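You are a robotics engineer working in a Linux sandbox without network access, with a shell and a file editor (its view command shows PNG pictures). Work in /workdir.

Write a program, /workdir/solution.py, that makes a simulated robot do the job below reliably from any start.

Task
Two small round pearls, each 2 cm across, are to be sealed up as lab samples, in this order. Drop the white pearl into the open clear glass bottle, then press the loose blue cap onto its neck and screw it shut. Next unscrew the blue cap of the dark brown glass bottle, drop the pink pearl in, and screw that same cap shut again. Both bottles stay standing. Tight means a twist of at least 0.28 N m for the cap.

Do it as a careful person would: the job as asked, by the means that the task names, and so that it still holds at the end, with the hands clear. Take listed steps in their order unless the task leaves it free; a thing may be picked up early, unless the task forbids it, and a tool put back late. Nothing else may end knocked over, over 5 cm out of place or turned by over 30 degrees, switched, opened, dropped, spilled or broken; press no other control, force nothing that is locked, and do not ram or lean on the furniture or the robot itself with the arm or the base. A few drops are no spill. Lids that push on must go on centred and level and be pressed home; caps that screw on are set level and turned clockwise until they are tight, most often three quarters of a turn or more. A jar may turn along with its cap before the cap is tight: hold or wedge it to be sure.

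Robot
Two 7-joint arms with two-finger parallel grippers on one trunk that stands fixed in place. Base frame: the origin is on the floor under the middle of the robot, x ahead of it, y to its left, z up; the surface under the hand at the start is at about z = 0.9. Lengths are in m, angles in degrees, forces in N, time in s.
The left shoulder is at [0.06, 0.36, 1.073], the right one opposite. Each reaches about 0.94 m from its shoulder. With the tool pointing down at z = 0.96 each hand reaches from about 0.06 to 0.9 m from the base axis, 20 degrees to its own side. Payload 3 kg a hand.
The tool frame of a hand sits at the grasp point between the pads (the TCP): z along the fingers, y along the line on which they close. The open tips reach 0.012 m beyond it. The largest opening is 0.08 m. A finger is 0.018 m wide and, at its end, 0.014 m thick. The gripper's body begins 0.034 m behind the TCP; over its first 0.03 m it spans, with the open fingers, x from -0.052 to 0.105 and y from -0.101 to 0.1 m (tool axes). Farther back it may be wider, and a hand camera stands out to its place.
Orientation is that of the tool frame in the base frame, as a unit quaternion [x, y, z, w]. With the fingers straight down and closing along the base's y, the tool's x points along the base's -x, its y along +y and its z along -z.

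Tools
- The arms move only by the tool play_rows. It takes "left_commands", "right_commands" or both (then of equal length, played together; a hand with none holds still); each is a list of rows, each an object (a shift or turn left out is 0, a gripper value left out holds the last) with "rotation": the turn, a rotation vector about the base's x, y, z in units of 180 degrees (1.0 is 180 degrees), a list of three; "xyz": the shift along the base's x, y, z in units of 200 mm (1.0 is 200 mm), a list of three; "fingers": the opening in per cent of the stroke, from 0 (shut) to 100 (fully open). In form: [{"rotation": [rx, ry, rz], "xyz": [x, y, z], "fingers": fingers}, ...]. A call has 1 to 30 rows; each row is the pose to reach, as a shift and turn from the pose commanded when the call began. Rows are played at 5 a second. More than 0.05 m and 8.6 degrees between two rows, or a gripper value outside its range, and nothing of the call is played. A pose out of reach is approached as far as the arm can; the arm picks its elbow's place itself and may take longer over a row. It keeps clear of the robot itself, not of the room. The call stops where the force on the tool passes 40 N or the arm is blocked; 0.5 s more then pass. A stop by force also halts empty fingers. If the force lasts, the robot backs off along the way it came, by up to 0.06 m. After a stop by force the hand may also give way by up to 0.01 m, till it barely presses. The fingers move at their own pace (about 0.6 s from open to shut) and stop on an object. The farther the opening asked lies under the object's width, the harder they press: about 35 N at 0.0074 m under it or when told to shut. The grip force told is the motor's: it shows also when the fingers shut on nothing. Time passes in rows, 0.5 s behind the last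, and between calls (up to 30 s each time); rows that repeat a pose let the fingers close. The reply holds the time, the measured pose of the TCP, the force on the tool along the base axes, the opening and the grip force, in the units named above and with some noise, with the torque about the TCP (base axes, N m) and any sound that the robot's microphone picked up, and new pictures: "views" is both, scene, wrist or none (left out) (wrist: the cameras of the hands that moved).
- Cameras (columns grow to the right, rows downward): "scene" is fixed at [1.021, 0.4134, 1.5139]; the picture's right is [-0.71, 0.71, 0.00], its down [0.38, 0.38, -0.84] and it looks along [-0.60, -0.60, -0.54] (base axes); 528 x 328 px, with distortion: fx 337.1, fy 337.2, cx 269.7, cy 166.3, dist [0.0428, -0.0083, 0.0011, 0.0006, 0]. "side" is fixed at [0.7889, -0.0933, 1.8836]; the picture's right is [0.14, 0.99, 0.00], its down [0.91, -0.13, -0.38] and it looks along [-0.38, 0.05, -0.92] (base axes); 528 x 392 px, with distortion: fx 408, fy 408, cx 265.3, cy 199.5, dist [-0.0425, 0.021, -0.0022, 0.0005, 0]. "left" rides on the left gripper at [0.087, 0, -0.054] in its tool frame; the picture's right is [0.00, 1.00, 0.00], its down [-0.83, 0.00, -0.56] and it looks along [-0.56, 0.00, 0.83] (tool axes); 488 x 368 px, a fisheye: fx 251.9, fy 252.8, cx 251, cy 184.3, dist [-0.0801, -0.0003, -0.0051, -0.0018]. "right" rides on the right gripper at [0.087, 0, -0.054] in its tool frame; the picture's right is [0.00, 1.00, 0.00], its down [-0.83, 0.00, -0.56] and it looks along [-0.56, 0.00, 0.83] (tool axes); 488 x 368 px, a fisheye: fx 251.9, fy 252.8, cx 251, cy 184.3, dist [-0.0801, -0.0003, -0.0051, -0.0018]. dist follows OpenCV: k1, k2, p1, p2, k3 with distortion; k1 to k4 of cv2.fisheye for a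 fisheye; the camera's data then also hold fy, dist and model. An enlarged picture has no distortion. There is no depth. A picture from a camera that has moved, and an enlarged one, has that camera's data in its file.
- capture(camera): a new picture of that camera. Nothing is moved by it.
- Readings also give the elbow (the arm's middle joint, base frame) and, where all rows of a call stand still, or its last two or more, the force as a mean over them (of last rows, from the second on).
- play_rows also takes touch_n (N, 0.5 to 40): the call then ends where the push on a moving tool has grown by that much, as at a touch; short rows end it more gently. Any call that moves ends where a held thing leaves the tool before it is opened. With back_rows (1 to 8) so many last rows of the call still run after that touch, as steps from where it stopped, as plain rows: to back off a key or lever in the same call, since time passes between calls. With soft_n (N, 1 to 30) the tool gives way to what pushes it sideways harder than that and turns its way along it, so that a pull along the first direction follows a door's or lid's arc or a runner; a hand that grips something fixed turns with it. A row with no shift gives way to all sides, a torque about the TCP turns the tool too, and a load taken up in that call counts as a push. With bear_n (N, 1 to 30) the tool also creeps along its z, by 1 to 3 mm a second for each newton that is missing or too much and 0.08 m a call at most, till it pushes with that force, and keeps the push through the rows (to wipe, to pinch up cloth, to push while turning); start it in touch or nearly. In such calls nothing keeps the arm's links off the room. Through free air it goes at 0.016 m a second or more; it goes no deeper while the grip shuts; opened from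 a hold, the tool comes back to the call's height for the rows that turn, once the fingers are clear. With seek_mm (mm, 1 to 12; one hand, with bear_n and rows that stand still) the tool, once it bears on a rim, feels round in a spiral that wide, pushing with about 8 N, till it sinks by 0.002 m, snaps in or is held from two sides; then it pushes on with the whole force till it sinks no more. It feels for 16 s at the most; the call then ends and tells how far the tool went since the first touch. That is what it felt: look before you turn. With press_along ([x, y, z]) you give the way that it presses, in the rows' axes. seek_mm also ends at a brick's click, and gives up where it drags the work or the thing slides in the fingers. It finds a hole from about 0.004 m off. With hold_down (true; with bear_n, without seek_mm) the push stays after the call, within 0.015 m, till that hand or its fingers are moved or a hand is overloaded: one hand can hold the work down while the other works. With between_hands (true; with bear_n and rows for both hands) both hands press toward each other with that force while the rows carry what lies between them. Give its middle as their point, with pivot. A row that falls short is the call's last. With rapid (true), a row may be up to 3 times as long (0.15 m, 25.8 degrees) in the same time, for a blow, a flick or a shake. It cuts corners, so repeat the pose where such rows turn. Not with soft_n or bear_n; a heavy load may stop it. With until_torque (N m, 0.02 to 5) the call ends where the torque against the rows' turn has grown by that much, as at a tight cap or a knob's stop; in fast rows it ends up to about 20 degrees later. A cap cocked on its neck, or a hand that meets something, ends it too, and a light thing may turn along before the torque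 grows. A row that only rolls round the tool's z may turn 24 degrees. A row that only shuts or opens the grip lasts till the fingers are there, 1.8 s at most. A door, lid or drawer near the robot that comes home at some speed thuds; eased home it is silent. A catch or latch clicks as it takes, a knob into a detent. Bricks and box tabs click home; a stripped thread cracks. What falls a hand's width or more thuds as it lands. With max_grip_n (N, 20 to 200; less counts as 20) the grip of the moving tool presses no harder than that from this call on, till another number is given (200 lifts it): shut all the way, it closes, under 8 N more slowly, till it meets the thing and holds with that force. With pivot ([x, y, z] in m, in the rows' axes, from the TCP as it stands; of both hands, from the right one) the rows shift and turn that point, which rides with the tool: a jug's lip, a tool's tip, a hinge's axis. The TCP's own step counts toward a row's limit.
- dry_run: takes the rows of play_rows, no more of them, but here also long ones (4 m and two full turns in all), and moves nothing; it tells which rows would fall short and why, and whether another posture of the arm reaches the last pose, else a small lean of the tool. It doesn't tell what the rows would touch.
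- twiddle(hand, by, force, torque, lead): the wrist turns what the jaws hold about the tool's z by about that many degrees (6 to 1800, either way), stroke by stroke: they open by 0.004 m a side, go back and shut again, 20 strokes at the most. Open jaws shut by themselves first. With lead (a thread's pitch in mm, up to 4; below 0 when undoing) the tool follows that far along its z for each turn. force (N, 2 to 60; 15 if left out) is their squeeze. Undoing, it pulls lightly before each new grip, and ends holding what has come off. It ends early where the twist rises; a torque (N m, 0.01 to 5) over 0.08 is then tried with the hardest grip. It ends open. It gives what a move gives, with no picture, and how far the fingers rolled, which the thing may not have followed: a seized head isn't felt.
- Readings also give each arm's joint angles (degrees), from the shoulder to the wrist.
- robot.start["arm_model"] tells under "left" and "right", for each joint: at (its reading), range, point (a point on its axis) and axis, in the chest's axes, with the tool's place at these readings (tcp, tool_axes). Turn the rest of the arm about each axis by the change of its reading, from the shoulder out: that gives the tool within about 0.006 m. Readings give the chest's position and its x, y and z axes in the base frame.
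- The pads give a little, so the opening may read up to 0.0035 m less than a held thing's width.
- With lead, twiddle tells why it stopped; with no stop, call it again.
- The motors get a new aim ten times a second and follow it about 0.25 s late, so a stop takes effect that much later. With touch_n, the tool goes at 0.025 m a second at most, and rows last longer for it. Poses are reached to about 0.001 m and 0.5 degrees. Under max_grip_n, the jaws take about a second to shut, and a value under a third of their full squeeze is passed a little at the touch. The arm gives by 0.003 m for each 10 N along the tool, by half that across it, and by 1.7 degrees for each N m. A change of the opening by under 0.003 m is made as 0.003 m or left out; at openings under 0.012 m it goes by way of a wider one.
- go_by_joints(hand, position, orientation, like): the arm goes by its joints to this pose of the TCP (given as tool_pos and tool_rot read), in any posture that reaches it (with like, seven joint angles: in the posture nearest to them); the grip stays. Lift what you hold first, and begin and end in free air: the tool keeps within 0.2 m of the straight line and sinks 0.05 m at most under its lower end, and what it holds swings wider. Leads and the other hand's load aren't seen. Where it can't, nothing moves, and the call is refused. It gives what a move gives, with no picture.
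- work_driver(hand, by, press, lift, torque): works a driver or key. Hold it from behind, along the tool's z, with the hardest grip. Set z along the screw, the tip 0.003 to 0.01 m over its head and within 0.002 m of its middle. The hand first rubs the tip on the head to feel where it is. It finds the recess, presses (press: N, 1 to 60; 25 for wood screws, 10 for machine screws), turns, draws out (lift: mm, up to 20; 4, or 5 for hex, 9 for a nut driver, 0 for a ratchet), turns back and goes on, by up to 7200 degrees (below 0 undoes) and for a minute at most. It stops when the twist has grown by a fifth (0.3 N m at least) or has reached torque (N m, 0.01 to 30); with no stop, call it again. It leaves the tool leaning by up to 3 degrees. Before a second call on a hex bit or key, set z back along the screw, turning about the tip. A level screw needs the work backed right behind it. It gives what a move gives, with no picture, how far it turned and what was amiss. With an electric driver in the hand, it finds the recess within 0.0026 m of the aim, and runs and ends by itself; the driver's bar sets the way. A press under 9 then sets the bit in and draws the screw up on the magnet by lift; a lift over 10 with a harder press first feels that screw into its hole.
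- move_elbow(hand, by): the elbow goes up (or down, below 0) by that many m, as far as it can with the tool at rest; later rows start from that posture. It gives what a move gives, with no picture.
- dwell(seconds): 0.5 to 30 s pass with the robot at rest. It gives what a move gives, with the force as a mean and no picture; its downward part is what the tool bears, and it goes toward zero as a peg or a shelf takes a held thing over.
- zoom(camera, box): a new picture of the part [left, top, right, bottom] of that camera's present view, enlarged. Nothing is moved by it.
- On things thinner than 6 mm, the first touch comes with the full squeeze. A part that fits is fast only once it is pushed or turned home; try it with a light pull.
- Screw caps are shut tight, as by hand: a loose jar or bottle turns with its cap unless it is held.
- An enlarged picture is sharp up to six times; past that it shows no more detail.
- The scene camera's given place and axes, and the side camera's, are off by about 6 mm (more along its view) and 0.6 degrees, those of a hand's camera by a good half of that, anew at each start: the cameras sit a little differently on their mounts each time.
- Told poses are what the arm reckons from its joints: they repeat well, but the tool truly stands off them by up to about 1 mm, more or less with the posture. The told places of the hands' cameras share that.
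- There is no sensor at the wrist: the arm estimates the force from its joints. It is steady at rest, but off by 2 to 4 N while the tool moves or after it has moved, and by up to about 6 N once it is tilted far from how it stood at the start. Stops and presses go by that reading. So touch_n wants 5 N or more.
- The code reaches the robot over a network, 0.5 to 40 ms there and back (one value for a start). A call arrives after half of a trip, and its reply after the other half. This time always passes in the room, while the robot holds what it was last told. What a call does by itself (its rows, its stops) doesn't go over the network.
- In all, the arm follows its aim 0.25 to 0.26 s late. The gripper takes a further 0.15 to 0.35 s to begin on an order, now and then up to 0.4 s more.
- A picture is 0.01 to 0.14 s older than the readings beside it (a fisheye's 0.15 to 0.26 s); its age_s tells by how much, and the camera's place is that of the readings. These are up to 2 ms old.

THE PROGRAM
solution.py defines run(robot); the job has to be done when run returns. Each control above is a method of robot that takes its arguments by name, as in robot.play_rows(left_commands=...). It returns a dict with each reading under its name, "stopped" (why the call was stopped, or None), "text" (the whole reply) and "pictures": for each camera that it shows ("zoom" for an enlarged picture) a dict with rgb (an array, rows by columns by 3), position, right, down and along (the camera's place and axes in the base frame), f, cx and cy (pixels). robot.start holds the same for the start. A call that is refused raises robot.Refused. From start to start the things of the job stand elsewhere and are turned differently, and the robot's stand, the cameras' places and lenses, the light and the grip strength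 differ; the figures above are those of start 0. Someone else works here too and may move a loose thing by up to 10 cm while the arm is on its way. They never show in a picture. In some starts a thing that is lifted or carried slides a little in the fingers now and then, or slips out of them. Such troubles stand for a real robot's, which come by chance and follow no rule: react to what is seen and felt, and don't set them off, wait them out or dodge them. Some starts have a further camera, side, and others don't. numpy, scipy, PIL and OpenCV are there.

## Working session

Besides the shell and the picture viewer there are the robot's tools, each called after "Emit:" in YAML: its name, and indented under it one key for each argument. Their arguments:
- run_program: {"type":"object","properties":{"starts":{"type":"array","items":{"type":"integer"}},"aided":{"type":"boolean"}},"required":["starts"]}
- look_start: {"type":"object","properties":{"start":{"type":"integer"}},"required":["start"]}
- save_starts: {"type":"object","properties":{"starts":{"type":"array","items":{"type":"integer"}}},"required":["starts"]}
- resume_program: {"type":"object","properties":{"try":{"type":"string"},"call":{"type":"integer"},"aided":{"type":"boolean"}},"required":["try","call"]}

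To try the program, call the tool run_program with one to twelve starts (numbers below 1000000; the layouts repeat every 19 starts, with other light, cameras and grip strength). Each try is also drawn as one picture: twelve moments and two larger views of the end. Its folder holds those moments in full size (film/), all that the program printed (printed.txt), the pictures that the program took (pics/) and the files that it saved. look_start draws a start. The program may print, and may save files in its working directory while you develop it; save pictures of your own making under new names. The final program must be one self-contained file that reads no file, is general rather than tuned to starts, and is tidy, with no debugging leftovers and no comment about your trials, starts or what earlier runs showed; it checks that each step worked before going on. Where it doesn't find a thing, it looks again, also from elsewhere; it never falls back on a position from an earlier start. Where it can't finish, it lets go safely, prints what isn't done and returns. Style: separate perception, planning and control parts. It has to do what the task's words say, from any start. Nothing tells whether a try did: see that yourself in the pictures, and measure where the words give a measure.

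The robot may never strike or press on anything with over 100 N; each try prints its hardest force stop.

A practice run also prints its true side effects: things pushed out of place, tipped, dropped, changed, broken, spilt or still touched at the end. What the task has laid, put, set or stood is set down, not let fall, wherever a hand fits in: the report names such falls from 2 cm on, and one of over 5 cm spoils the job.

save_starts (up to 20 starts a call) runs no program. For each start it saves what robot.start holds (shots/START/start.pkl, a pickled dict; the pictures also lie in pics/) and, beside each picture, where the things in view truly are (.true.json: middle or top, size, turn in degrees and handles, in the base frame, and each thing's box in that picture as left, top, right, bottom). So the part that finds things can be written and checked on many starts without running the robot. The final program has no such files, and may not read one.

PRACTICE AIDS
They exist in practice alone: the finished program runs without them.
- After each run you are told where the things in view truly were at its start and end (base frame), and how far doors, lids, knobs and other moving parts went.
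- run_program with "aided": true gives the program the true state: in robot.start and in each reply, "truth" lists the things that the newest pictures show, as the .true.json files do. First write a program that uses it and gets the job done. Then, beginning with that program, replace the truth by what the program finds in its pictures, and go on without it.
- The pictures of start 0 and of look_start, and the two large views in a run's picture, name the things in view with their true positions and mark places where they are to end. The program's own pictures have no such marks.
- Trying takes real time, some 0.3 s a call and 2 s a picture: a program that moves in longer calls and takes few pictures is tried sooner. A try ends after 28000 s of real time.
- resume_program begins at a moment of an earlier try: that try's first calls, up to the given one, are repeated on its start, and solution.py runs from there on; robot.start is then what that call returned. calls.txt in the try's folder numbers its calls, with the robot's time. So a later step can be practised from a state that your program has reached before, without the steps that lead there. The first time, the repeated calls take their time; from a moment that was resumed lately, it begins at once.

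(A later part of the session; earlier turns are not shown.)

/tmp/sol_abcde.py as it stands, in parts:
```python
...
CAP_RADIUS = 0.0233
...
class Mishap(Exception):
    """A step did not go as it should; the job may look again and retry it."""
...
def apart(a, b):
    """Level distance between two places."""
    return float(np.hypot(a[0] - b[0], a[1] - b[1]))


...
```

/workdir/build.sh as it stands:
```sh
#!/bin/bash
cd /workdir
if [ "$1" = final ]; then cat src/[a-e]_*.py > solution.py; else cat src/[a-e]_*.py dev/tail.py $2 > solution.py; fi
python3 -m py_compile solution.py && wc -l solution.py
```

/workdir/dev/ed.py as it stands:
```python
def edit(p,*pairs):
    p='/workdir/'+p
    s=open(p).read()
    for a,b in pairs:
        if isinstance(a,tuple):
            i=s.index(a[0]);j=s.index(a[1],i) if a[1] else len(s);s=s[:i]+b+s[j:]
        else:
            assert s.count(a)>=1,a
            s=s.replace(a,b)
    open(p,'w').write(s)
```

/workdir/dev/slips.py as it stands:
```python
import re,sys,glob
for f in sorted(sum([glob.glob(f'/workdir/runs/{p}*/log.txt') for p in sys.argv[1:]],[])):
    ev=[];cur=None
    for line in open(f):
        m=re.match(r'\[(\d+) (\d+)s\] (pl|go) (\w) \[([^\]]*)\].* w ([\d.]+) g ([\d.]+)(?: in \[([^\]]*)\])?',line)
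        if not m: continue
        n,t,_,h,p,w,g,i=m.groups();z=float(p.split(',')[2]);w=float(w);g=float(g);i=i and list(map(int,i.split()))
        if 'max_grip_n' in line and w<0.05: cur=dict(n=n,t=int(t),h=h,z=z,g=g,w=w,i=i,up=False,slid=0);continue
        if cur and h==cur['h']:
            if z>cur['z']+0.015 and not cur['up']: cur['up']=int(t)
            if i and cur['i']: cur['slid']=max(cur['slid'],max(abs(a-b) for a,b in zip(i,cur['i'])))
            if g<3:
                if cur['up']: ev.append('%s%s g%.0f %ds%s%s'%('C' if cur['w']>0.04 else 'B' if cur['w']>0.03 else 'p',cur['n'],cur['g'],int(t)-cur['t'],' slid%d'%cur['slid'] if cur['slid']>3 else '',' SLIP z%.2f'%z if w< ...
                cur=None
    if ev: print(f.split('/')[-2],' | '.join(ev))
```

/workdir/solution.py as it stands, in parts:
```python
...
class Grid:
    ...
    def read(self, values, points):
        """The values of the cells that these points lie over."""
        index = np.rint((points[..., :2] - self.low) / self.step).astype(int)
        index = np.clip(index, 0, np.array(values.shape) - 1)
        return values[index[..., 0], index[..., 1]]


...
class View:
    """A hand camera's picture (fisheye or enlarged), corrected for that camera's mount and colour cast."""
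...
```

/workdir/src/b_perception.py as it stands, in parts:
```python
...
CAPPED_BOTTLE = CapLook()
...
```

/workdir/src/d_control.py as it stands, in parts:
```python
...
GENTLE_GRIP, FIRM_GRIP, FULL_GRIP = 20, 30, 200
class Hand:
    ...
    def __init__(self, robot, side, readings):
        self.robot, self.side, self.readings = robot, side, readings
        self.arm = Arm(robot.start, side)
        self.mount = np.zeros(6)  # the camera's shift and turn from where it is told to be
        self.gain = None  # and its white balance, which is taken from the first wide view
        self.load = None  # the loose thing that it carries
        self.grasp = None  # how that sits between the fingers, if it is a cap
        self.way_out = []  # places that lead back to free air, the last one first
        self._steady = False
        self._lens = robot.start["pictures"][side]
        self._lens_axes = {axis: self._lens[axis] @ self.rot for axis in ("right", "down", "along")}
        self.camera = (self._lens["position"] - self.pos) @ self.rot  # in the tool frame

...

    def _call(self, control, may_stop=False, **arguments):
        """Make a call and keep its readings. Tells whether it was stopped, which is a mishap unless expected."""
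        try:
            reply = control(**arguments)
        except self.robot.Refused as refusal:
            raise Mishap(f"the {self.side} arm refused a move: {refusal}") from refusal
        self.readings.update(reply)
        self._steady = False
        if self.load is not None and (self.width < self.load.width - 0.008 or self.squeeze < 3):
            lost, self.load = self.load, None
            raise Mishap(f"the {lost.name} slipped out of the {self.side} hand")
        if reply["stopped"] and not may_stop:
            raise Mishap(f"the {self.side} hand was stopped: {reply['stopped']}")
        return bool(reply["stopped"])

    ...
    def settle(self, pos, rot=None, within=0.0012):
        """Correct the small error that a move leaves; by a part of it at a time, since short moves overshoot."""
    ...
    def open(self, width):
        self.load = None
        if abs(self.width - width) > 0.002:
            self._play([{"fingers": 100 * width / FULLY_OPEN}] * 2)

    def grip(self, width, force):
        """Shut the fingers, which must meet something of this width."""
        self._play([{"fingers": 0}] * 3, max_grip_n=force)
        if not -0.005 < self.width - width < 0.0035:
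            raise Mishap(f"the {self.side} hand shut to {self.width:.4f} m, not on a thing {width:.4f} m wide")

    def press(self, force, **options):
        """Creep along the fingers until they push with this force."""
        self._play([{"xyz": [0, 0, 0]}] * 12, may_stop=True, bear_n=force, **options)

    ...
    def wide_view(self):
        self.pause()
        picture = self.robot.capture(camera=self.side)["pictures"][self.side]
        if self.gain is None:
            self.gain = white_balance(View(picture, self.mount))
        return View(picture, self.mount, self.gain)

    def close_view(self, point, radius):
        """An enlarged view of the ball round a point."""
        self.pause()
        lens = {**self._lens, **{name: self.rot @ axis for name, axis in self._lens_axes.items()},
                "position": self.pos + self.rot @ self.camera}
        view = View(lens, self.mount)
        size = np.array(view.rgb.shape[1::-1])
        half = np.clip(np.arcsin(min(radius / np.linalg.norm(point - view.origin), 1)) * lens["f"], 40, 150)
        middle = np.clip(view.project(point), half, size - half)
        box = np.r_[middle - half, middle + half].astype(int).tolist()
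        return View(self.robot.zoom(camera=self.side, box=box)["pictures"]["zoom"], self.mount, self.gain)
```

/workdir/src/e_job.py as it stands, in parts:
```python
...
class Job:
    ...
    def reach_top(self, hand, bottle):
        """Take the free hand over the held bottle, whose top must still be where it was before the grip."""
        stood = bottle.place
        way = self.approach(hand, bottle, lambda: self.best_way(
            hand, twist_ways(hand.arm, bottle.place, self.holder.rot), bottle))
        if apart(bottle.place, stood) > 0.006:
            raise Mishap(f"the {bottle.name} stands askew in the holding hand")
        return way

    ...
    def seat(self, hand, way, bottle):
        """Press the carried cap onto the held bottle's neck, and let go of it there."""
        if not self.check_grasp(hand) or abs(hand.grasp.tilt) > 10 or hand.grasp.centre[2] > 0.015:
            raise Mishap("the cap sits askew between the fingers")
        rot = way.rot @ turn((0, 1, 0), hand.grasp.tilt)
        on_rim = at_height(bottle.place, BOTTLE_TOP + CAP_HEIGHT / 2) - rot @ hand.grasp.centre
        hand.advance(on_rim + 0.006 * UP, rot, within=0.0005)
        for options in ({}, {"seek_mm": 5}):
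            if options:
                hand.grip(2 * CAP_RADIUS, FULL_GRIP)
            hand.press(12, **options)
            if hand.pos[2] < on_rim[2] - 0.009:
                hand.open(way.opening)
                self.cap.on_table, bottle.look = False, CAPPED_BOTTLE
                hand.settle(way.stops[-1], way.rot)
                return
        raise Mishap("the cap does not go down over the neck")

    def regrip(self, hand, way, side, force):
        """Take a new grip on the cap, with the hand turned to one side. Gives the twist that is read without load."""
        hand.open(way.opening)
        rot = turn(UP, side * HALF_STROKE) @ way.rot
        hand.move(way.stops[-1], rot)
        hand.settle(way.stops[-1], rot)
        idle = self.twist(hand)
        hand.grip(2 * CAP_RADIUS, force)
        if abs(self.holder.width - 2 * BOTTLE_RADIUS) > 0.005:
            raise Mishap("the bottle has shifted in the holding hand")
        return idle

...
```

Emit:
resume_program:
  try: "036_start43"
  call: 513
  aided: true

```text
start 43: the program ran to its end; ended at 629 s after 31 calls; force stops 0; side effects: lab bottle was pushed out of place; lab bottle is still touched; picture: runs/038_start43/film.png
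truly, at the start (base frame, m): coin pearl middle [0.587, -0.397, 0.906], turned -83.0 degrees; lab bottle top [0.598, -0.026, 0.905], turned 38.0 degrees; lab bottle middle [0.598, -0.026, 0.968], turned 38.0 degrees; lab bottle middle [0.746, 0.041, 0.968], turned 50.0 degrees; coin pearl middle [0.763, 0.46, 0.906], turned -11.0 degrees; cap middle [0.746, 0.041, 1.029], turned 50.0 degrees
truly, at the end (base frame, m): lab bottle top [0.654, -0.064, 0.905], turned 39.0 degrees; lab bottle middle [0.654, -0.064, 0.968], turned 39.0 degrees; lab bottle middle [0.662, 0.071, 0.968], turned 50.0 degrees; lab bottle top [0.662, 0.071, 0.905], turned 50.0 degrees; cap middle [0.654, -0.064, 1.029], turned 45.0 degrees; flat-nose pliers moving handle middle [0.868, 0.152, 0.905], turned to 5.0 degrees (shut 0.0, open 30.0); flat-nose pliers middle [0.858, 0.18, 0.905], turned 170.0 degrees; round-nose pliers moving handle middle [0.876, 0.237, 0.905], turned to 5.0 degrees (shut 0.0, open 30.0); resin pendant middle [0.84, -0.14, 0.902], turned 90.0 degrees; bead mat middle [0.93, 0.002, 0.902], turned 90.0 degrees; round-nose pliers middle [0.854, 0.262, 0.905], turned -175.0 degrees; cap middle [0.63, -0.23, 0.913], turned 150.0 degrees; resin pendant middle [0.915, -0.14, 0.902], turned 90.0 degrees; weighing dish middle [1.02, 0.122, 0.914], turned 90.0 degrees; resin bear keyring middle [0.832, -0.26, 0.915], turned 83.0 degrees; resin pendant middle [0.99, -0.14, 0.902], turned 90.0 degrees
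truly, parts that move: flat-nose pliers moving handle turns from 0 (shut) to 30 (open) degrees: 5 at the start, 5 to 5 on the way, 5 at the end; round-nose pliers moving handle turns from 0 (shut) to 30 (open) degrees: 5 at the start, 5 to 5 on the way, 5 at the end
before [([0.654, -0.064, 0.968], 0), ([0.662, 0.068, 0.968], 0)] 0.0799 0.0
gentle [([0.654, -0.064, 0.968], 0), ([0.663, 0.067, 0.97], 5)] 0.0675 17.6
full [([0.654, -0.064, 0.968], 0), ([0.663, 0.067, 0.97], 5)] 0.0675 29.7
open [([0.654, -0.064, 0.968], 0), ([0.662, 0.071, 0.968], 0)] 0.0799 0.1
full at once [([0.654, -0.064, 0.968], 0), ([0.662, 0.071, 0.968], 0)] 0.0675 30.3
open [([0.654, -0.064, 0.968], 0), ([0.662, 0.071, 0.968], 0)] 0.0799 0.1
full at once [([0.654, -0.064, 0.968], 0), ([0.662, 0.071, 0.968], 0)] 0.0675 29.4
open [([0.654, -0.064, 0.968], 0), ([0.662, 0.071, 0.968], 0)] 0.0799 0.1
full at once [([0.654, -0.064, 0.968], 0), ([0.662, 0.071, 0.968], 0)] 0.0675 30.2
open [([0.654, -0.064, 0.968], 0), ([0.662, 0.071, 0.968], 0)] 0.0799 0.0
full at once [([0.654, -0.064, 0.968], 0), ([0.662, 0.071, 0.968], 0)] 0.0675 29.5
open [([0.654, -0.064, 0.968], 0), ([0.662, 0.071, 0.968], 0)] 0.0799 0.0
full at once [([0.654, -0.064, 0.968], 0), ([0.662, 0.071, 0.968], 0)] 0.0675 29.8
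open [([0.654, -0.064, 0.968], 0), ([0.662, 0.071, 0.968], 0)] 0.0799 0.0
full at once [([0.654, -0.064, 0.968], 0), ([0.662, 0.071, 0.968], 0)] 0.0675 30.0
calls 29 robot time 629.3 real 41
```

```bash
cd /workdir/dev; PYTHONPATH=. python3 - <<'E'
from ed import edit
edit('src/e_job.py',
("apart(bottle.place, stood) > 0.006","apart(bottle.place, stood) > 0.005"),
(("""        for options in ({}, {"seek_mm": 5}):""","\n    def regrip"),
"""        over_neck = on_rim[2] - 0.009
        hand.press(12)
        if hand.pos[2] > over_neck:
            hand.grip(2 * CAP_RADIUS, FULL_GRIP)
            hand.press(12, seek_mm=5)
        if hand.pos[2] > over_neck:
            raise Mishap("the cap does not go down over the neck")
        hand.open(way.opening)
        self.cap.on_table, bottle.look = False, CAPPED_BOTTLE
        hand.settle(way.stops[-1], way.rot)
"""))
E
cd ..; ./build.sh; awk 'length>120' src/*.py; sed -n '/def seat/,/def regrip/p' src/e_job.py
```

```text
1862 solution.py
    def seat(self, hand, way, bottle):
        """Press the carried cap onto the held bottle's neck, and let go of it there."""
        if not self.check_grasp(hand) or abs(hand.grasp.tilt) > 10 or hand.grasp.centre[2] > 0.015:
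            raise Mishap("the cap sits askew between the fingers")
        rot = way.rot @ turn((0, 1, 0), hand.grasp.tilt)
        on_rim = at_height(bottle.place, BOTTLE_TOP + CAP_HEIGHT / 2) - rot @ hand.grasp.centre
        hand.advance(on_rim + 0.006 * UP, rot, within=0.0005)
        over_neck = on_rim[2] - 0.009
        hand.press(12)
        if hand.pos[2] > over_neck:
            hand.grip(2 * CAP_RADIUS, FULL_GRIP)
            hand.press(12, seek_mm=5)
        if hand.pos[2] > over_neck:
            raise Mishap("the cap does not go down over the neck")
        hand.open(way.opening)
        self.cap.on_table, bottle.look = False, CAPPED_BOTTLE
        hand.settle(way.stops[-1], way.rot)

    def regrip(self, hand, way, side, force):
```

Emit:
run_program:
  starts: [107,200,201,202,203,204,205,206,207,208]
  aided: true

```text
start 107: the program ran to its end; ended at 750 s after 468 calls; force stops 0; side effects: none; picture: runs/039_start107/film.png
truly, at the start (base frame, m): coin pearl middle [0.572, -0.054, 0.906], turned 172.0 degrees; lab bottle top [0.547, -0.226, 0.905], turned 134.0 degrees; lab bottle middle [0.547, -0.226, 0.968], turned 134.0 degrees; lab bottle middle [0.611, 0.144, 0.968], turned 8.0 degrees; coin pearl middle [0.852, 0.401, 0.906], turned 149.0 degrees; lab bottle top [0.611, 0.144, 0.905], turned 8.0 degrees; cap middle [0.611, 0.144, 1.029], turned 8.0 degrees
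truly, at the end (base frame, m): coin pearl middle [0.539, -0.222, 0.911], turned -92.0 degrees; lab bottle top [0.546, -0.225, 0.905], turned 133.0 degrees; lab bottle middle [0.546, -0.225, 0.968], turned 133.0 degrees; lab bottle middle [0.611, 0.144, 0.968], turned 9.0 degrees; coin pearl middle [0.614, 0.143, 0.915], turned 93.0 degrees; lab bottle top [0.611, 0.144, 0.905], turned 9.0 degrees; cap middle [0.546, -0.225, 1.029], turned -53.0 degrees; cap middle [0.611, 0.144, 1.029], turned 128.0 degrees
truly, parts that move: flat-nose pliers moving handle turns from 0 (shut) to 30 (open) degrees: 5 at the start, 5 to 5 on the way, 5 at the end; round-nose pliers moving handle turns from 0 (shut) to 30 (open) degrees: 5 at the start, 5 to 5 on the way, 5 at the end
Both pearls are sealed in their bottles.
calls 468 robot time 750.4 real 1781

start 200: the program ran to its end; ended at 683 s after 486 calls; force stops 0; side effects: none; picture: runs/039_start200/film.png
truly, at the start (base frame, m): coin pearl middle [0.61, -0.231, 0.906], turned -158.0 degrees; lab bottle top [0.545, -0.161, 0.905], turned -90.0 degrees; lab bottle middle [0.545, -0.161, 0.968], turned -90.0 degrees; lab bottle middle [0.567, 0.27, 0.968], turned 93.0 degrees; coin pearl middle [0.868, 0.167, 0.906], turned -150.0 degrees; lab bottle top [0.567, 0.27, 0.905], turned 93.0 degrees; cap middle [0.567, 0.27, 1.029], turned 93.0 degrees; cap middle [0.71, -0.17, 0.913], turned 90.0 degrees
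truly, at the end (base frame, m): coin pearl middle [0.555, -0.174, 0.911], turned -158.0 degrees; lab bottle top [0.545, -0.161, 0.905], turned -91.0 degrees; lab bottle middle [0.545, -0.161, 0.968], turned -91.0 degrees; lab bottle middle [0.567, 0.269, 0.968], turned 91.0 degrees; coin pearl middle [0.578, 0.269, 0.915], turned -142.0 degrees; lab bottle top [0.567, 0.269, 0.905], turned 91.0 degrees; cap middle [0.567, 0.269, 1.029], turned 165.0 degrees; cap middle [0.545, -0.161, 1.029], turned -43.0 degrees
truly, parts that move: flat-nose pliers moving handle turns from 0 (shut) to 30 (open) degrees: 5 at the start, 5 to 5 on the way, 5 at the end; round-nose pliers moving handle turns from 0 (shut) to 30 (open) degrees: 5 at the start, 5 to 5 on the way, 5 at the end; bead scale tare key slides from 0 (shut) to 3 (open) mm: -0 at the start, -0 to -0 on the way, -0 at the end
Both pearls are sealed in their bottles.
calls 486 robot time 683.2 real 1658

start 201: the program ran to its end; ended at 673 s after 482 calls; force stops 0; side effects: none; picture: runs/039_start201/film.png
truly, at the start (base frame, m): coin pearl middle [0.601, -0.006, 0.906], turned -175.0 degrees; lab bottle top [0.714, -0.072, 0.905], turned 77.0 degrees; lab bottle middle [0.714, -0.072, 0.968], turned 77.0 degrees; lab bottle middle [0.604, 0.107, 0.968], turned 117.0 degrees; coin pearl middle [0.822, 0.38, 0.906], turned 70.0 degrees; lab bottle top [0.604, 0.107, 0.905], turned 117.0 degrees; cap middle [0.604, 0.107, 1.029], turned 117.0 degrees; cap middle [0.71, -0.27, 0.913], turned 90.0 degrees
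truly, at the end (base frame, m): coin pearl middle [0.713, -0.088, 0.911], turned 109.0 degrees; lab bottle top [0.713, -0.073, 0.905], turned 77.0 degrees; lab bottle middle [0.713, -0.073, 0.968], turned 77.0 degrees; lab bottle middle [0.605, 0.108, 0.968], turned 117.0 degrees; coin pearl middle [0.605, 0.108, 0.911], turned 40.0 degrees; lab bottle top [0.605, 0.108, 0.905], turned 117.0 degrees; cap middle [0.605, 0.108, 1.029], turned -150.0 degrees
truly, parts that move: flat-nose pliers moving handle turns from 0 (shut) to 30 (open) degrees: 5 at the start, 5 to 5 on the way, 5 at the end; round-nose pliers moving handle turns from 0 (shut) to 30 (open) degrees: 5 at the start, 5 to 5 on the way, 5 at the end
Both pearls are sealed in their bottles.
calls 482 robot time 672.6 real 1587

start 202: the program ran to its end; ended at 630 s after 386 calls; force stops 0; side effects: none; picture: runs/039_start202/film.png
truly, at the start (base frame, m): coin pearl middle [0.572, -0.054, 0.906], turned 172.0 degrees; lab bottle top [0.547, -0.226, 0.905], turned 134.0 degrees; lab bottle middle [0.547, -0.226, 0.968], turned 134.0 degrees; lab bottle middle [0.611, 0.144, 0.968], turned 8.0 degrees; coin pearl middle [0.852, 0.401, 0.906], turned 149.0 degrees; cap middle [0.611, 0.144, 1.029], turned 8.0 degrees
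truly, at the end (base frame, m): coin pearl middle [0.537, -0.217, 0.911], turned 156.0 degrees; lab bottle top [0.547, -0.225, 0.905], turned 132.0 degrees; lab bottle middle [0.547, -0.225, 0.968], turned 132.0 degrees; lab bottle middle [0.61, 0.144, 0.968], turned 8.0 degrees; coin pearl middle [0.613, 0.153, 0.911], turned 74.0 degrees; lab bottle top [0.61, 0.144, 0.905], turned 8.0 degrees; cap middle [0.547, -0.225, 1.029], turned -160.0 degrees; cap middle [0.61, 0.144, 1.029], turned 99.0 degrees
truly, parts that move: flat-nose pliers moving handle turns from 0 (shut) to 30 (open) degrees: 5 at the start, 5 to 5 on the way, 5 at the end; round-nose pliers moving handle turns from 0 (shut) to 30 (open) degrees: 5 at the start, 5 to 5 on the way, 5 at the end
Both pearls are sealed in their bottles.
calls 386 robot time 629.6 real 1539

start 203: the program ran to its end; ended at 767 s after 617 calls; force stops 0; side effects: none; picture: runs/039_start203/film.png
truly, at the start (base frame, m): coin pearl middle [0.551, -0.151, 0.906], turned 161.0 degrees; lab bottle top [0.55, -0.3, 0.905], turned 157.0 degrees; lab bottle middle [0.55, -0.3, 0.968], turned 157.0 degrees; lab bottle middle [0.622, -0.019, 0.968], turned 161.0 degrees; coin pearl middle [0.751, 0.354, 0.906], turned 70.0 degrees; lab bottle top [0.622, -0.019, 0.905], turned 161.0 degrees; cap middle [0.622, -0.019, 1.029], turned 161.0 degrees; cap middle [0.71, -0.27, 0.913], turned 90.0 degrees
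truly, at the end (base frame, m): coin pearl middle [0.638, -0.251, 0.911], turned 83.0 degrees; lab bottle top [0.639, -0.264, 0.905], turned 159.0 degrees; lab bottle middle [0.639, -0.264, 0.968], turned 159.0 degrees; lab bottle middle [0.621, -0.019, 0.968], turned 160.0 degrees; coin pearl middle [0.62, -0.02, 0.911], turned 26.0 degrees; lab bottle top [0.621, -0.019, 0.905], turned 160.0 degrees; cap middle [0.639, -0.264, 1.029], turned 127.0 degrees
truly, parts that move: flat-nose pliers moving handle turns from 0 (shut) to 30 (open) degrees: 5 at the start, 5 to 5 on the way, 5 at the end; round-nose pliers moving handle turns from 0 (shut) to 30 (open) degrees: 5 at the start, 5 to 5 on the way, 5 at the end
Trying to find the things and check the hand cameras: the clear bottle is not where it was seen.
Both pearls are sealed in their bottles.
calls 617 robot time 767.1 real 1756

start 204: the program ran to its end; ended at 687 s after 473 calls; force stops 0; side effects: none; picture: runs/039_start204/film.png
truly, at the start (base frame, m): coin pearl middle [0.672, -0.088, 0.906], turned -34.0 degrees; lab bottle top [0.542, -0.091, 0.905], turned 65.0 degrees; lab bottle middle [0.542, -0.091, 0.968], turned 65.0 degrees; lab bottle middle [0.539, 0.218, 0.968], turned 5.0 degrees; coin pearl middle [0.826, 0.34, 0.906], turned -92.0 degrees; lab bottle top [0.539, 0.218, 0.905], turned 5.0 degrees; cap middle [0.539, 0.218, 1.029], turned 5.0 degrees; cap middle [0.71, -0.22, 0.913], turned 90.0 degrees
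truly, at the end (base frame, m): coin pearl middle [0.541, -0.089, 0.911], turned -151.0 degrees; lab bottle top [0.542, -0.09, 0.905], turned 64.0 degrees; lab bottle middle [0.542, -0.09, 0.968], turned 64.0 degrees; lab bottle middle [0.538, 0.218, 0.968], turned 3.0 degrees; coin pearl middle [0.531, 0.202, 0.915], turned -31.0 degrees; lab bottle top [0.538, 0.218, 0.905], turned 3.0 degrees; cap middle [0.538, 0.218, 1.029], turned -102.0 degrees; cap middle [0.542, -0.09, 1.029], turned 80.0 degrees
truly, parts that move: round-nose pliers moving handle turns from 0 (shut) to 30 (open) degrees: 5 at the start, 5 to 5 on the way, 5 at the end; flat-nose pliers moving handle turns from 0 (shut) to 30 (open) degrees: 5 at the start, 5 to 5 on the way, 5 at the end; hot foil press lever turns from 0 (shut) to 65 (open) degrees: -0 at the start, -0 to -0 on the way, -0 at the end
Both pearls are sealed in their bottles.
calls 473 robot time 686.8 real 1696

start 205: the program ran to its end; ended at 640 s after 434 calls; force stops 0; side effects: none; picture: runs/039_start205/film.png
truly, at the start (base frame, m): coin pearl middle [0.621, -0.111, 0.906], turned 65.0 degrees; lab bottle top [0.538, 0.055, 0.905], turned -116.0 degrees; lab bottle middle [0.538, 0.055, 0.968], turned -116.0 degrees; lab bottle middle [0.577, 0.192, 0.968], turned -126.0 degrees; coin pearl middle [0.743, 0.52, 0.906], turned 143.0 degrees; lab bottle top [0.577, 0.192, 0.905], turned -126.0 degrees; cap middle [0.577, 0.192, 1.029], turned -126.0 degrees; cap middle [0.71, -0.17, 0.913], turned 90.0 degrees; resin pendant middle [0.84, -0.14, 0.902], turned 90.0 degrees
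truly, at the end (base frame, m): coin pearl middle [0.585, -0.001, 0.911], turned -10.0 degrees; lab bottle top [0.584, 0.0, 0.905], turned -116.0 degrees; lab bottle middle [0.584, 0.0, 0.968], turned -116.0 degrees; lab bottle middle [0.576, 0.193, 0.968], turned -126.0 degrees; coin pearl middle [0.577, 0.194, 0.911], turned 113.0 degrees; lab bottle top [0.576, 0.193, 0.905], turned -126.0 degrees; cap middle [0.576, 0.193, 1.029], turned -33.0 degrees
truly, parts that move: flat-nose pliers moving handle turns from 0 (shut) to 30 (open) degrees: 5 at the start, 5 to 5 on the way, 5 at the end; round-nose pliers moving handle turns from 0 (shut) to 30 (open) degrees: 5 at the start, 5 to 5 on the way, 5 at the end
Trying to find the things and check the hand cameras: the clear bottle is not where it was seen.
Both pearls are sealed in their bottles.
calls 434 robot time 640.4 real 1511

start 206: the program ran to its end; ended at 637 s after 427 calls; force stops 0; side effects: none; picture: runs/039_start206/film.png
truly, at the start (base frame, m): coin pearl middle [0.543, -0.166, 0.906], turned -113.0 degrees; lab bottle top [0.623, 0.063, 0.905], turned -99.0 degrees; lab bottle middle [0.623, 0.063, 0.968], turned -99.0 degrees; lab bottle middle [0.687, -0.048, 0.968], turned 96.0 degrees; coin pearl middle [0.857, 0.392, 0.906], turned 134.0 degrees; lab bottle top [0.687, -0.048, 0.905], turned 96.0 degrees; cap middle [0.687, -0.048, 1.029], turned 96.0 degrees
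truly, at the end (base frame, m): coin pearl middle [0.624, 0.065, 0.911], turned -99.0 degrees; lab bottle top [0.623, 0.064, 0.905], turned -101.0 degrees; lab bottle middle [0.623, 0.064, 0.968], turned -101.0 degrees; lab bottle middle [0.687, -0.048, 0.968], turned 96.0 degrees; coin pearl middle [0.694, -0.031, 0.911], turned -57.0 degrees; lab bottle top [0.687, -0.048, 0.905], turned 96.0 degrees
truly, parts that move: flat-nose pliers moving handle turns from 0 (shut) to 30 (open) degrees: 5 at the start, 5 to 5 on the way, 5 at the end; round-nose pliers moving handle turns from 0 (shut) to 30 (open) degrees: 5 at the start, 5 to 5 on the way, 5 at the end; hot foil press lever turns from 0 (shut) to 65 (open) degrees: -0 at the start, -0 to -0 on the way, -0 at the end; bead scale tare key slides from 0 (shut) to 3 (open) mm: -0 at the start, -0 to -0 on the way, -0 at the end
Both pearls are sealed in their bottles.
calls 427 robot time 636.8 real 1497

start 207: the program ran to its end; ended at 652 s after 461 calls; force stops 0; side effects: none; picture: runs/039_start207/film.png
truly, at the start (base frame, m): coin pearl middle [0.566, -0.138, 0.906], turned 156.0 degrees; lab bottle top [0.581, -0.261, 0.905], turned -112.0 degrees; lab bottle middle [0.581, -0.261, 0.968], turned -112.0 degrees; lab bottle middle [0.575, 0.213, 0.968], turned -102.0 degrees; coin pearl middle [0.764, 0.327, 0.906], turned 114.0 degrees; lab bottle top [0.575, 0.213, 0.905], turned -102.0 degrees; cap middle [0.575, 0.213, 1.029], turned -102.0 degrees; cap middle [0.71, -0.22, 0.913], turned 90.0 degrees; flat-nose pliers moving handle middle [0.784, 0.15, 0.905], turned to 5.0 degrees (shut 0.0, open 30.0); flat-nose pliers middle [0.774, 0.178, 0.905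], turned 170.0 degrees; round-nose pliers moving handle middle [0.792, 0.235, 0.905], turned to 5.0 degrees (shut 0.0, open 30.0); round-nose pliers middle [0.77, 0.26, 0.905], turned -175.0 degrees
truly, at the end (base frame, m): coin pearl middle [0.588, -0.334, 0.911], turned 108.0 degrees; lab bottle top [0.588, -0.333, 0.905], turned -120.0 degrees; lab bottle middle [0.588, -0.333, 0.968], turned -120.0 degrees; lab bottle middle [0.573, 0.212, 0.968], turned -104.0 degrees; coin pearl middle [0.571, 0.217, 0.911], turned 157.0 degrees; lab bottle top [0.573, 0.212, 0.905], turned -104.0 degrees; cap middle [0.588, -0.333, 1.029], turned -13.0 degrees; cap middle [0.573, 0.212, 1.029], turned -11.0 degrees
truly, parts that move: flat-nose pliers moving handle turns from 0 (shut) to 30 (open) degrees: 5 at the start, 5 to 5 on the way, 5 at the end; round-nose pliers moving handle turns from 0 (shut) to 30 (open) degrees: 5 at the start, 5 to 5 on the way, 5 at the end
Trying to find the things and check the hand cameras: the clear bottle is not where it was seen.
Both pearls are sealed in their bottles.
calls 461 robot time 652.0 real 1604

start 208: the program ran to its end; ended at 746 s after 503 calls; force stops 0; side effects: none; picture: runs/039_start208/film.png
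truly, at the start (base frame, m): coin pearl middle [0.719, -0.27, 0.906], turned -6.0 degrees; lab bottle top [0.742, -0.034, 0.905], turned -137.0 degrees; lab bottle middle [0.742, -0.034, 0.968], turned -137.0 degrees; lab bottle middle [0.639, 0.076, 0.968], turned 76.0 degrees; coin pearl middle [0.8, 0.485, 0.906], turned 116.0 degrees; lab bottle top [0.639, 0.076, 0.905], turned 76.0 degrees; cap middle [0.639, 0.076, 1.029], turned 76.0 degrees
truly, at the end (base frame, m): coin pearl middle [0.743, -0.034, 0.911], turned 101.0 degrees; lab bottle top [0.742, -0.033, 0.905], turned -137.0 degrees; lab bottle middle [0.742, -0.033, 0.968], turned -137.0 degrees; lab bottle middle [0.636, 0.077, 0.968], turned 74.0 degrees; coin pearl middle [0.645, 0.058, 0.915], turned 15.0 degrees; lab bottle top [0.636, 0.077, 0.905], turned 74.0 degrees
truly, parts that move: flat-nose pliers moving handle turns from 0 (shut) to 30 (open) degrees: 5 at the start, 5 to 5 on the way, 5 at the end; round-nose pliers moving handle turns from 0 (shut) to 30 (open) degrees: 5 at the start, 5 to 5 on the way, 5 at the end
Both pearls are sealed in their bottles.
calls 503 robot time 745.9 real 1758
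```

```bash
cd /workdir; for d in runs/039_*; do echo == $d $(grep -c seek $d/log.txt) seeks; grep '<< tighten' $d/log.txt | cut -c1-170; grep STOP $d/log.txt | grep -v 'touch_n\|until_torque\|bear_n' | cut -c1-200; done; python3 dev/slips.py 039 | tail -12
```

```text
== runs/039_start107 0 seeks
[210 352s] << tighten True [('cap', [0.545, -0.225, 1.029], -54.0, 0), ('lab', [0.545, -0.225, 0.968], 131.0, 0)]
[455 734s] << tighten True [('cap', [0.611, 0.144, 1.029], 126.0, 0), ('lab', [0.611, 0.144, 0.968], 7.0, 0)]
== runs/039_start200 0 seeks
[226 273s] << tighten True [('cap', [0.544, -0.161, 1.029], -45.0, 0), ('lab', [0.545, -0.161, 0.968], -92.0, 0)]
[473 665s] << tighten True [('cap', [0.567, 0.269, 1.029], 163.0, 0), ('lab', [0.567, 0.269, 0.968], 90.0, 0)]
== runs/039_start201 0 seeks
[219 274s] << tighten True [('cap', [0.713, -0.072, 1.029], 111.0, 0), ('lab', [0.713, -0.073, 0.968], 75.0, 0)]
[469 655s] << tighten True [('cap', [0.605, 0.108, 1.029], -151.0, 0), ('lab', [0.605, 0.108, 0.968], 116.0, 0)]
== runs/039_start202 2 seeks
[164 243s] << tighten True [('cap', [0.547, -0.226, 1.029], -161.0, 0), ('lab', [0.547, -0.226, 0.968], 131.0, 0)]
[373 612s] << tighten True [('cap', [0.61, 0.145, 1.029], 98.0, 0), ('lab', [0.61, 0.145, 0.968], 7.0, 0)]
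== runs/039_start203 0 seeks
[283 326s] << tighten True [('cap', [0.569, -0.291, 1.029], 126.0, 0), ('lab', [0.569, -0.291, 0.968], 158.0, 0)]
[577 724s] << tighten True [('cap', [0.621, -0.019, 1.029], -110.0, 0), ('lab', [0.621, -0.019, 0.968], 158.0, 0)]
== runs/039_start204 1 seeks
[171 242s] << tighten True [('cap', [0.542, -0.09, 1.029], 79.0, 0), ('lab', [0.542, -0.09, 0.968], 63.0, 0)]
[460 667s] << tighten True [('cap', [0.538, 0.217, 1.029], -103.0, 0), ('lab', [0.538, 0.217, 0.968], 2.0, 0)]
== runs/039_start205 0 seeks
[189 254s] << tighten True [('cap', [0.584, -0.001, 1.029], 167.0, 0), ('lab', [0.584, -0.001, 0.968], -118.0, 0)]
[420 620s] << tighten True [('cap', [0.576, 0.192, 1.029], -35.0, 0), ('lab', [0.576, 0.192, 0.968], -128.0, 0)]
== runs/039_start206 0 seeks
[167 239s] << tighten True [('cap', [0.623, 0.065, 1.029], 55.0, 0), ('lab', [0.623, 0.064, 0.968], -102.0, 0)]
[413 619s] << tighten True [('cap', [0.688, -0.048, 1.029], -142.0, 0), ('lab', [0.687, -0.048, 0.968], 95.0, 0)]
== runs/039_start207 0 seeks
[239 279s] << tighten True [('cap', [0.588, -0.333, 1.029], -14.0, 0), ('lab', [0.588, -0.333, 0.968], -122.0, 0)]
[448 634s] << tighten True [('cap', [0.573, 0.212, 1.029], -12.0, 0), ('lab', [0.573, 0.212, 0.968], -105.0, 0)]
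== runs/039_start208 1 seeks
[203 326s] << tighten True [('cap', [0.743, -0.034, 1.029], 107.0, 0), ('lab', [0.742, -0.034, 0.968], -138.0, 0)]
[490 729s] << tighten True [('cap', [0.636, 0.077, 1.029], 163.0, 0), ('lab', [0.636, 0.077, 0.968], 73.0, 0)]
039_start107 p80 g17 11s | C114 g17 46s | C157 g17 16s | C281 g17 40s | p322 g18 12s | C402 g17 15s
039_start200 p67 g16 12s | C173 g18 14s | C297 g17 54s | p342 g21 13s | C421 g18 14s
039_start201 p68 g18 12s | C169 g18 14s | C290 g19 20s | p330 g19 11s | C417 g18 14s
039_start202 p67 g18 12s | C235 g16 41s | p276 g18 13s
039_start203 p117 g19 11s | C188 g18 16s | C355 g19 21s | p395 g18 12s | C476 g18 17s
039_start204 p68 g18 12s | C243 g19 51s | p284 g18 13s | C363 g19 15s
039_start205 p91 g16 12s | C137 g16 16s | C261 g16 23s | p301 g16 13s | C364 g16 18s
039_start206 p68 g17 11s | C114 g16 14s | C239 g17 26s | p281 g19 13s | C361 g16 16s
039_start207 p93 g17 10s | C140 g19 13s | C311 g19 50s | p351 g18 11s | C396 g19 15s
039_start208 p69 g19 12s | C104 g19 35s | C275 g20 22s | p316 g19 11s | C395 g20 14s
```

View /workdir/runs/039_start208/film.png

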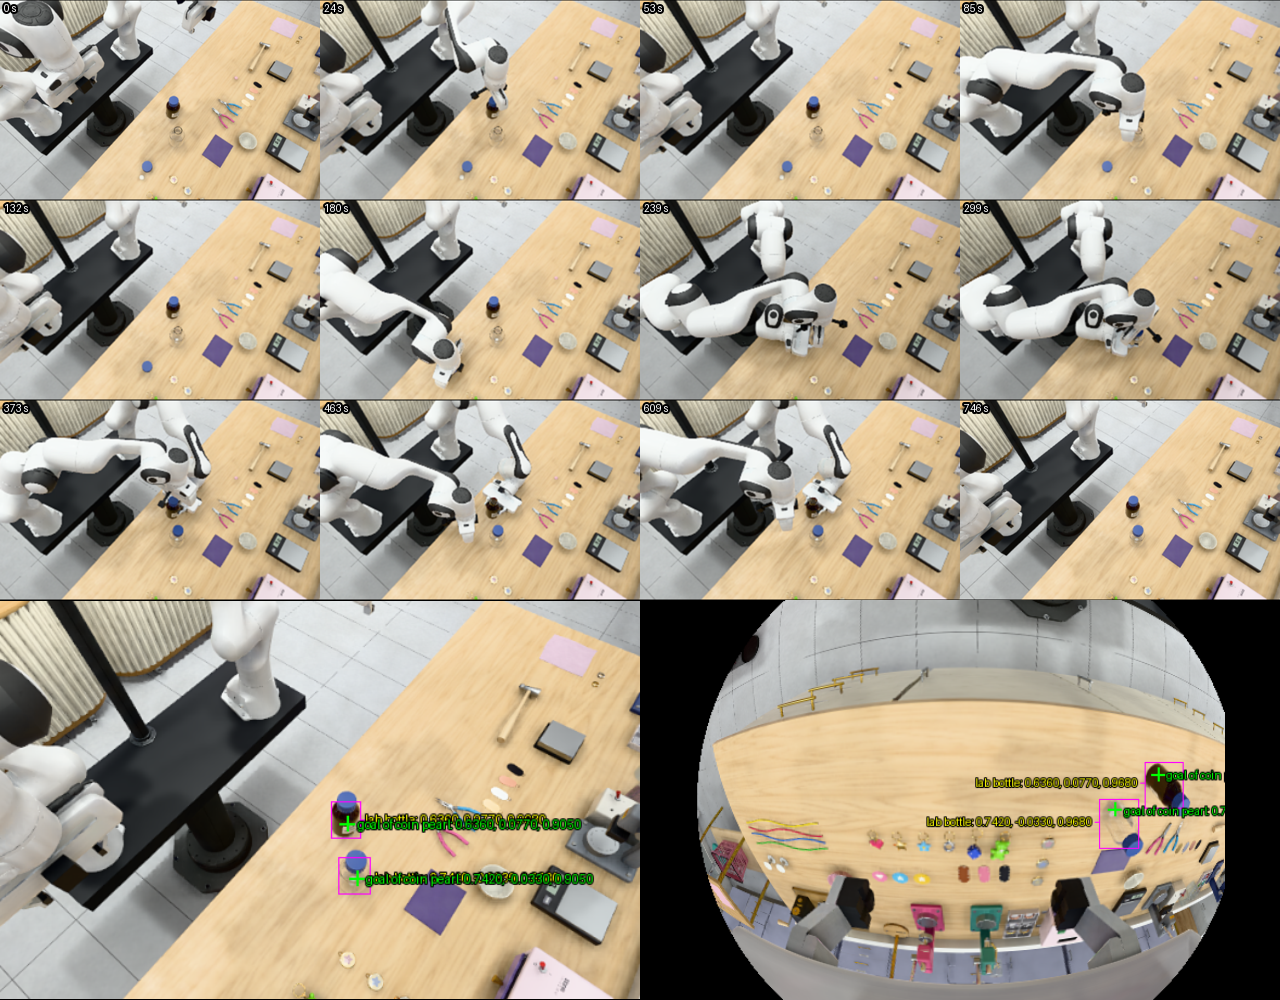

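```bash
cd /workdir; grep -h 'see inside' runs/03[69]_*/log.txt | grep -c NONE; grep -h 'see inside' runs/03[69]_*/log.txt | wc -l; cd dev; PYTHONPATH=. python3 - <<'E'
from ed import edit
edit('src/d_control.py',
(("    def _call(self, control","        self._steady = False\n        if self.load"),
'''    def _ask(self, control, **arguments):
        try:
            return control(**arguments)
        except self.robot.Refused as refusal:
            raise Mishap(f"a call for the {self.side} arm was refused: {refusal}") from refusal

    def _call(self, control, may_stop=False, **arguments):
        """Make a move and keep its readings. Tells whether it was stopped, which is a mishap unless expected."""
        reply = self._ask(control, **arguments)
        self.readings.update(reply)
'''),
("""self.robot.capture(camera=self.side)["pictures"][self.side]""","""self._ask(self.robot.capture, camera=self.side)["pictures"][self.side]"""),
("""        return View(self.robot.zoom(camera=self.side, box=box)["pictures"]["zoom"], self.mount, self.gain)""",
"""        picture = self._ask(self.robot.zoom, camera=self.side, box=box)["pictures"]["zoom"]
        return View(picture, self.mount, self.gain)"""))
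E
cd ..; sed -n '/def _ask/,/def _play/p' src/d_control.py; ./build.sh final; awk 'length>120' solution.py; python3 -m pyflakes solution.py 2>&1 | head; grep -n 'open(\|truth\|pickle\|print(' solution.py | grep -v 'hand.open\|def open'; python3 - <<'E'
import ast,re
src=open('/workdir/solution.py').read()
t=ast.parse(src)
names=[n.name for n in ast.walk(t) if isinstance(n,(ast.FunctionDef,ast.ClassDef))]
for n in t.body:
    if isinstance(n,ast.Assign):
        for x in ast.walk(n.targets[0]):
            if isinstance(x,ast.Name): names.append(x.id)
print([n for n in set(names) if len(re.findall(r'\b'+n+r'\b',src))<2])
E
cp -r src old/src_v7; cp solution.py old/final_v7.py
```

```text
17
40
    def _ask(self, control, **arguments):
        try:
            return control(**arguments)
        except self.robot.Refused as refusal:
            raise Mishap(f"a call for the {self.side} arm was refused: {refusal}") from refusal

    def _call(self, control, may_stop=False, **arguments):
        """Make a move and keep its readings. Tells whether it was stopped, which is a mishap unless expected."""
        reply = self._ask(control, **arguments)
        self.readings.update(reply)
        self._steady = False
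        if self.load is not None and (self.width < self.load.width - 0.008 or self.squeeze < 3):
            lost, self.load = self.load, None
            raise Mishap(f"the {lost.name} slipped out of the {self.side} hand")
        if reply["stopped"] and not may_stop:
            raise Mishap(f"the {self.side} hand was stopped: {reply['stopped']}")
        return bool(reply["stopped"])

    def _play(self, rows, **options):
1763 solution.py
python3.13: No module named pyflakes
1280:                print("Not done: " + "; ".join(what for what, _ in steps[k:]) + ".")
1282:        print("Both pearls are sealed in their bottles.")
1290:                print(f"Trying to {what}: {mishap}.")
1306:                    print(f"While letting go: {mishap}.")
[]
```

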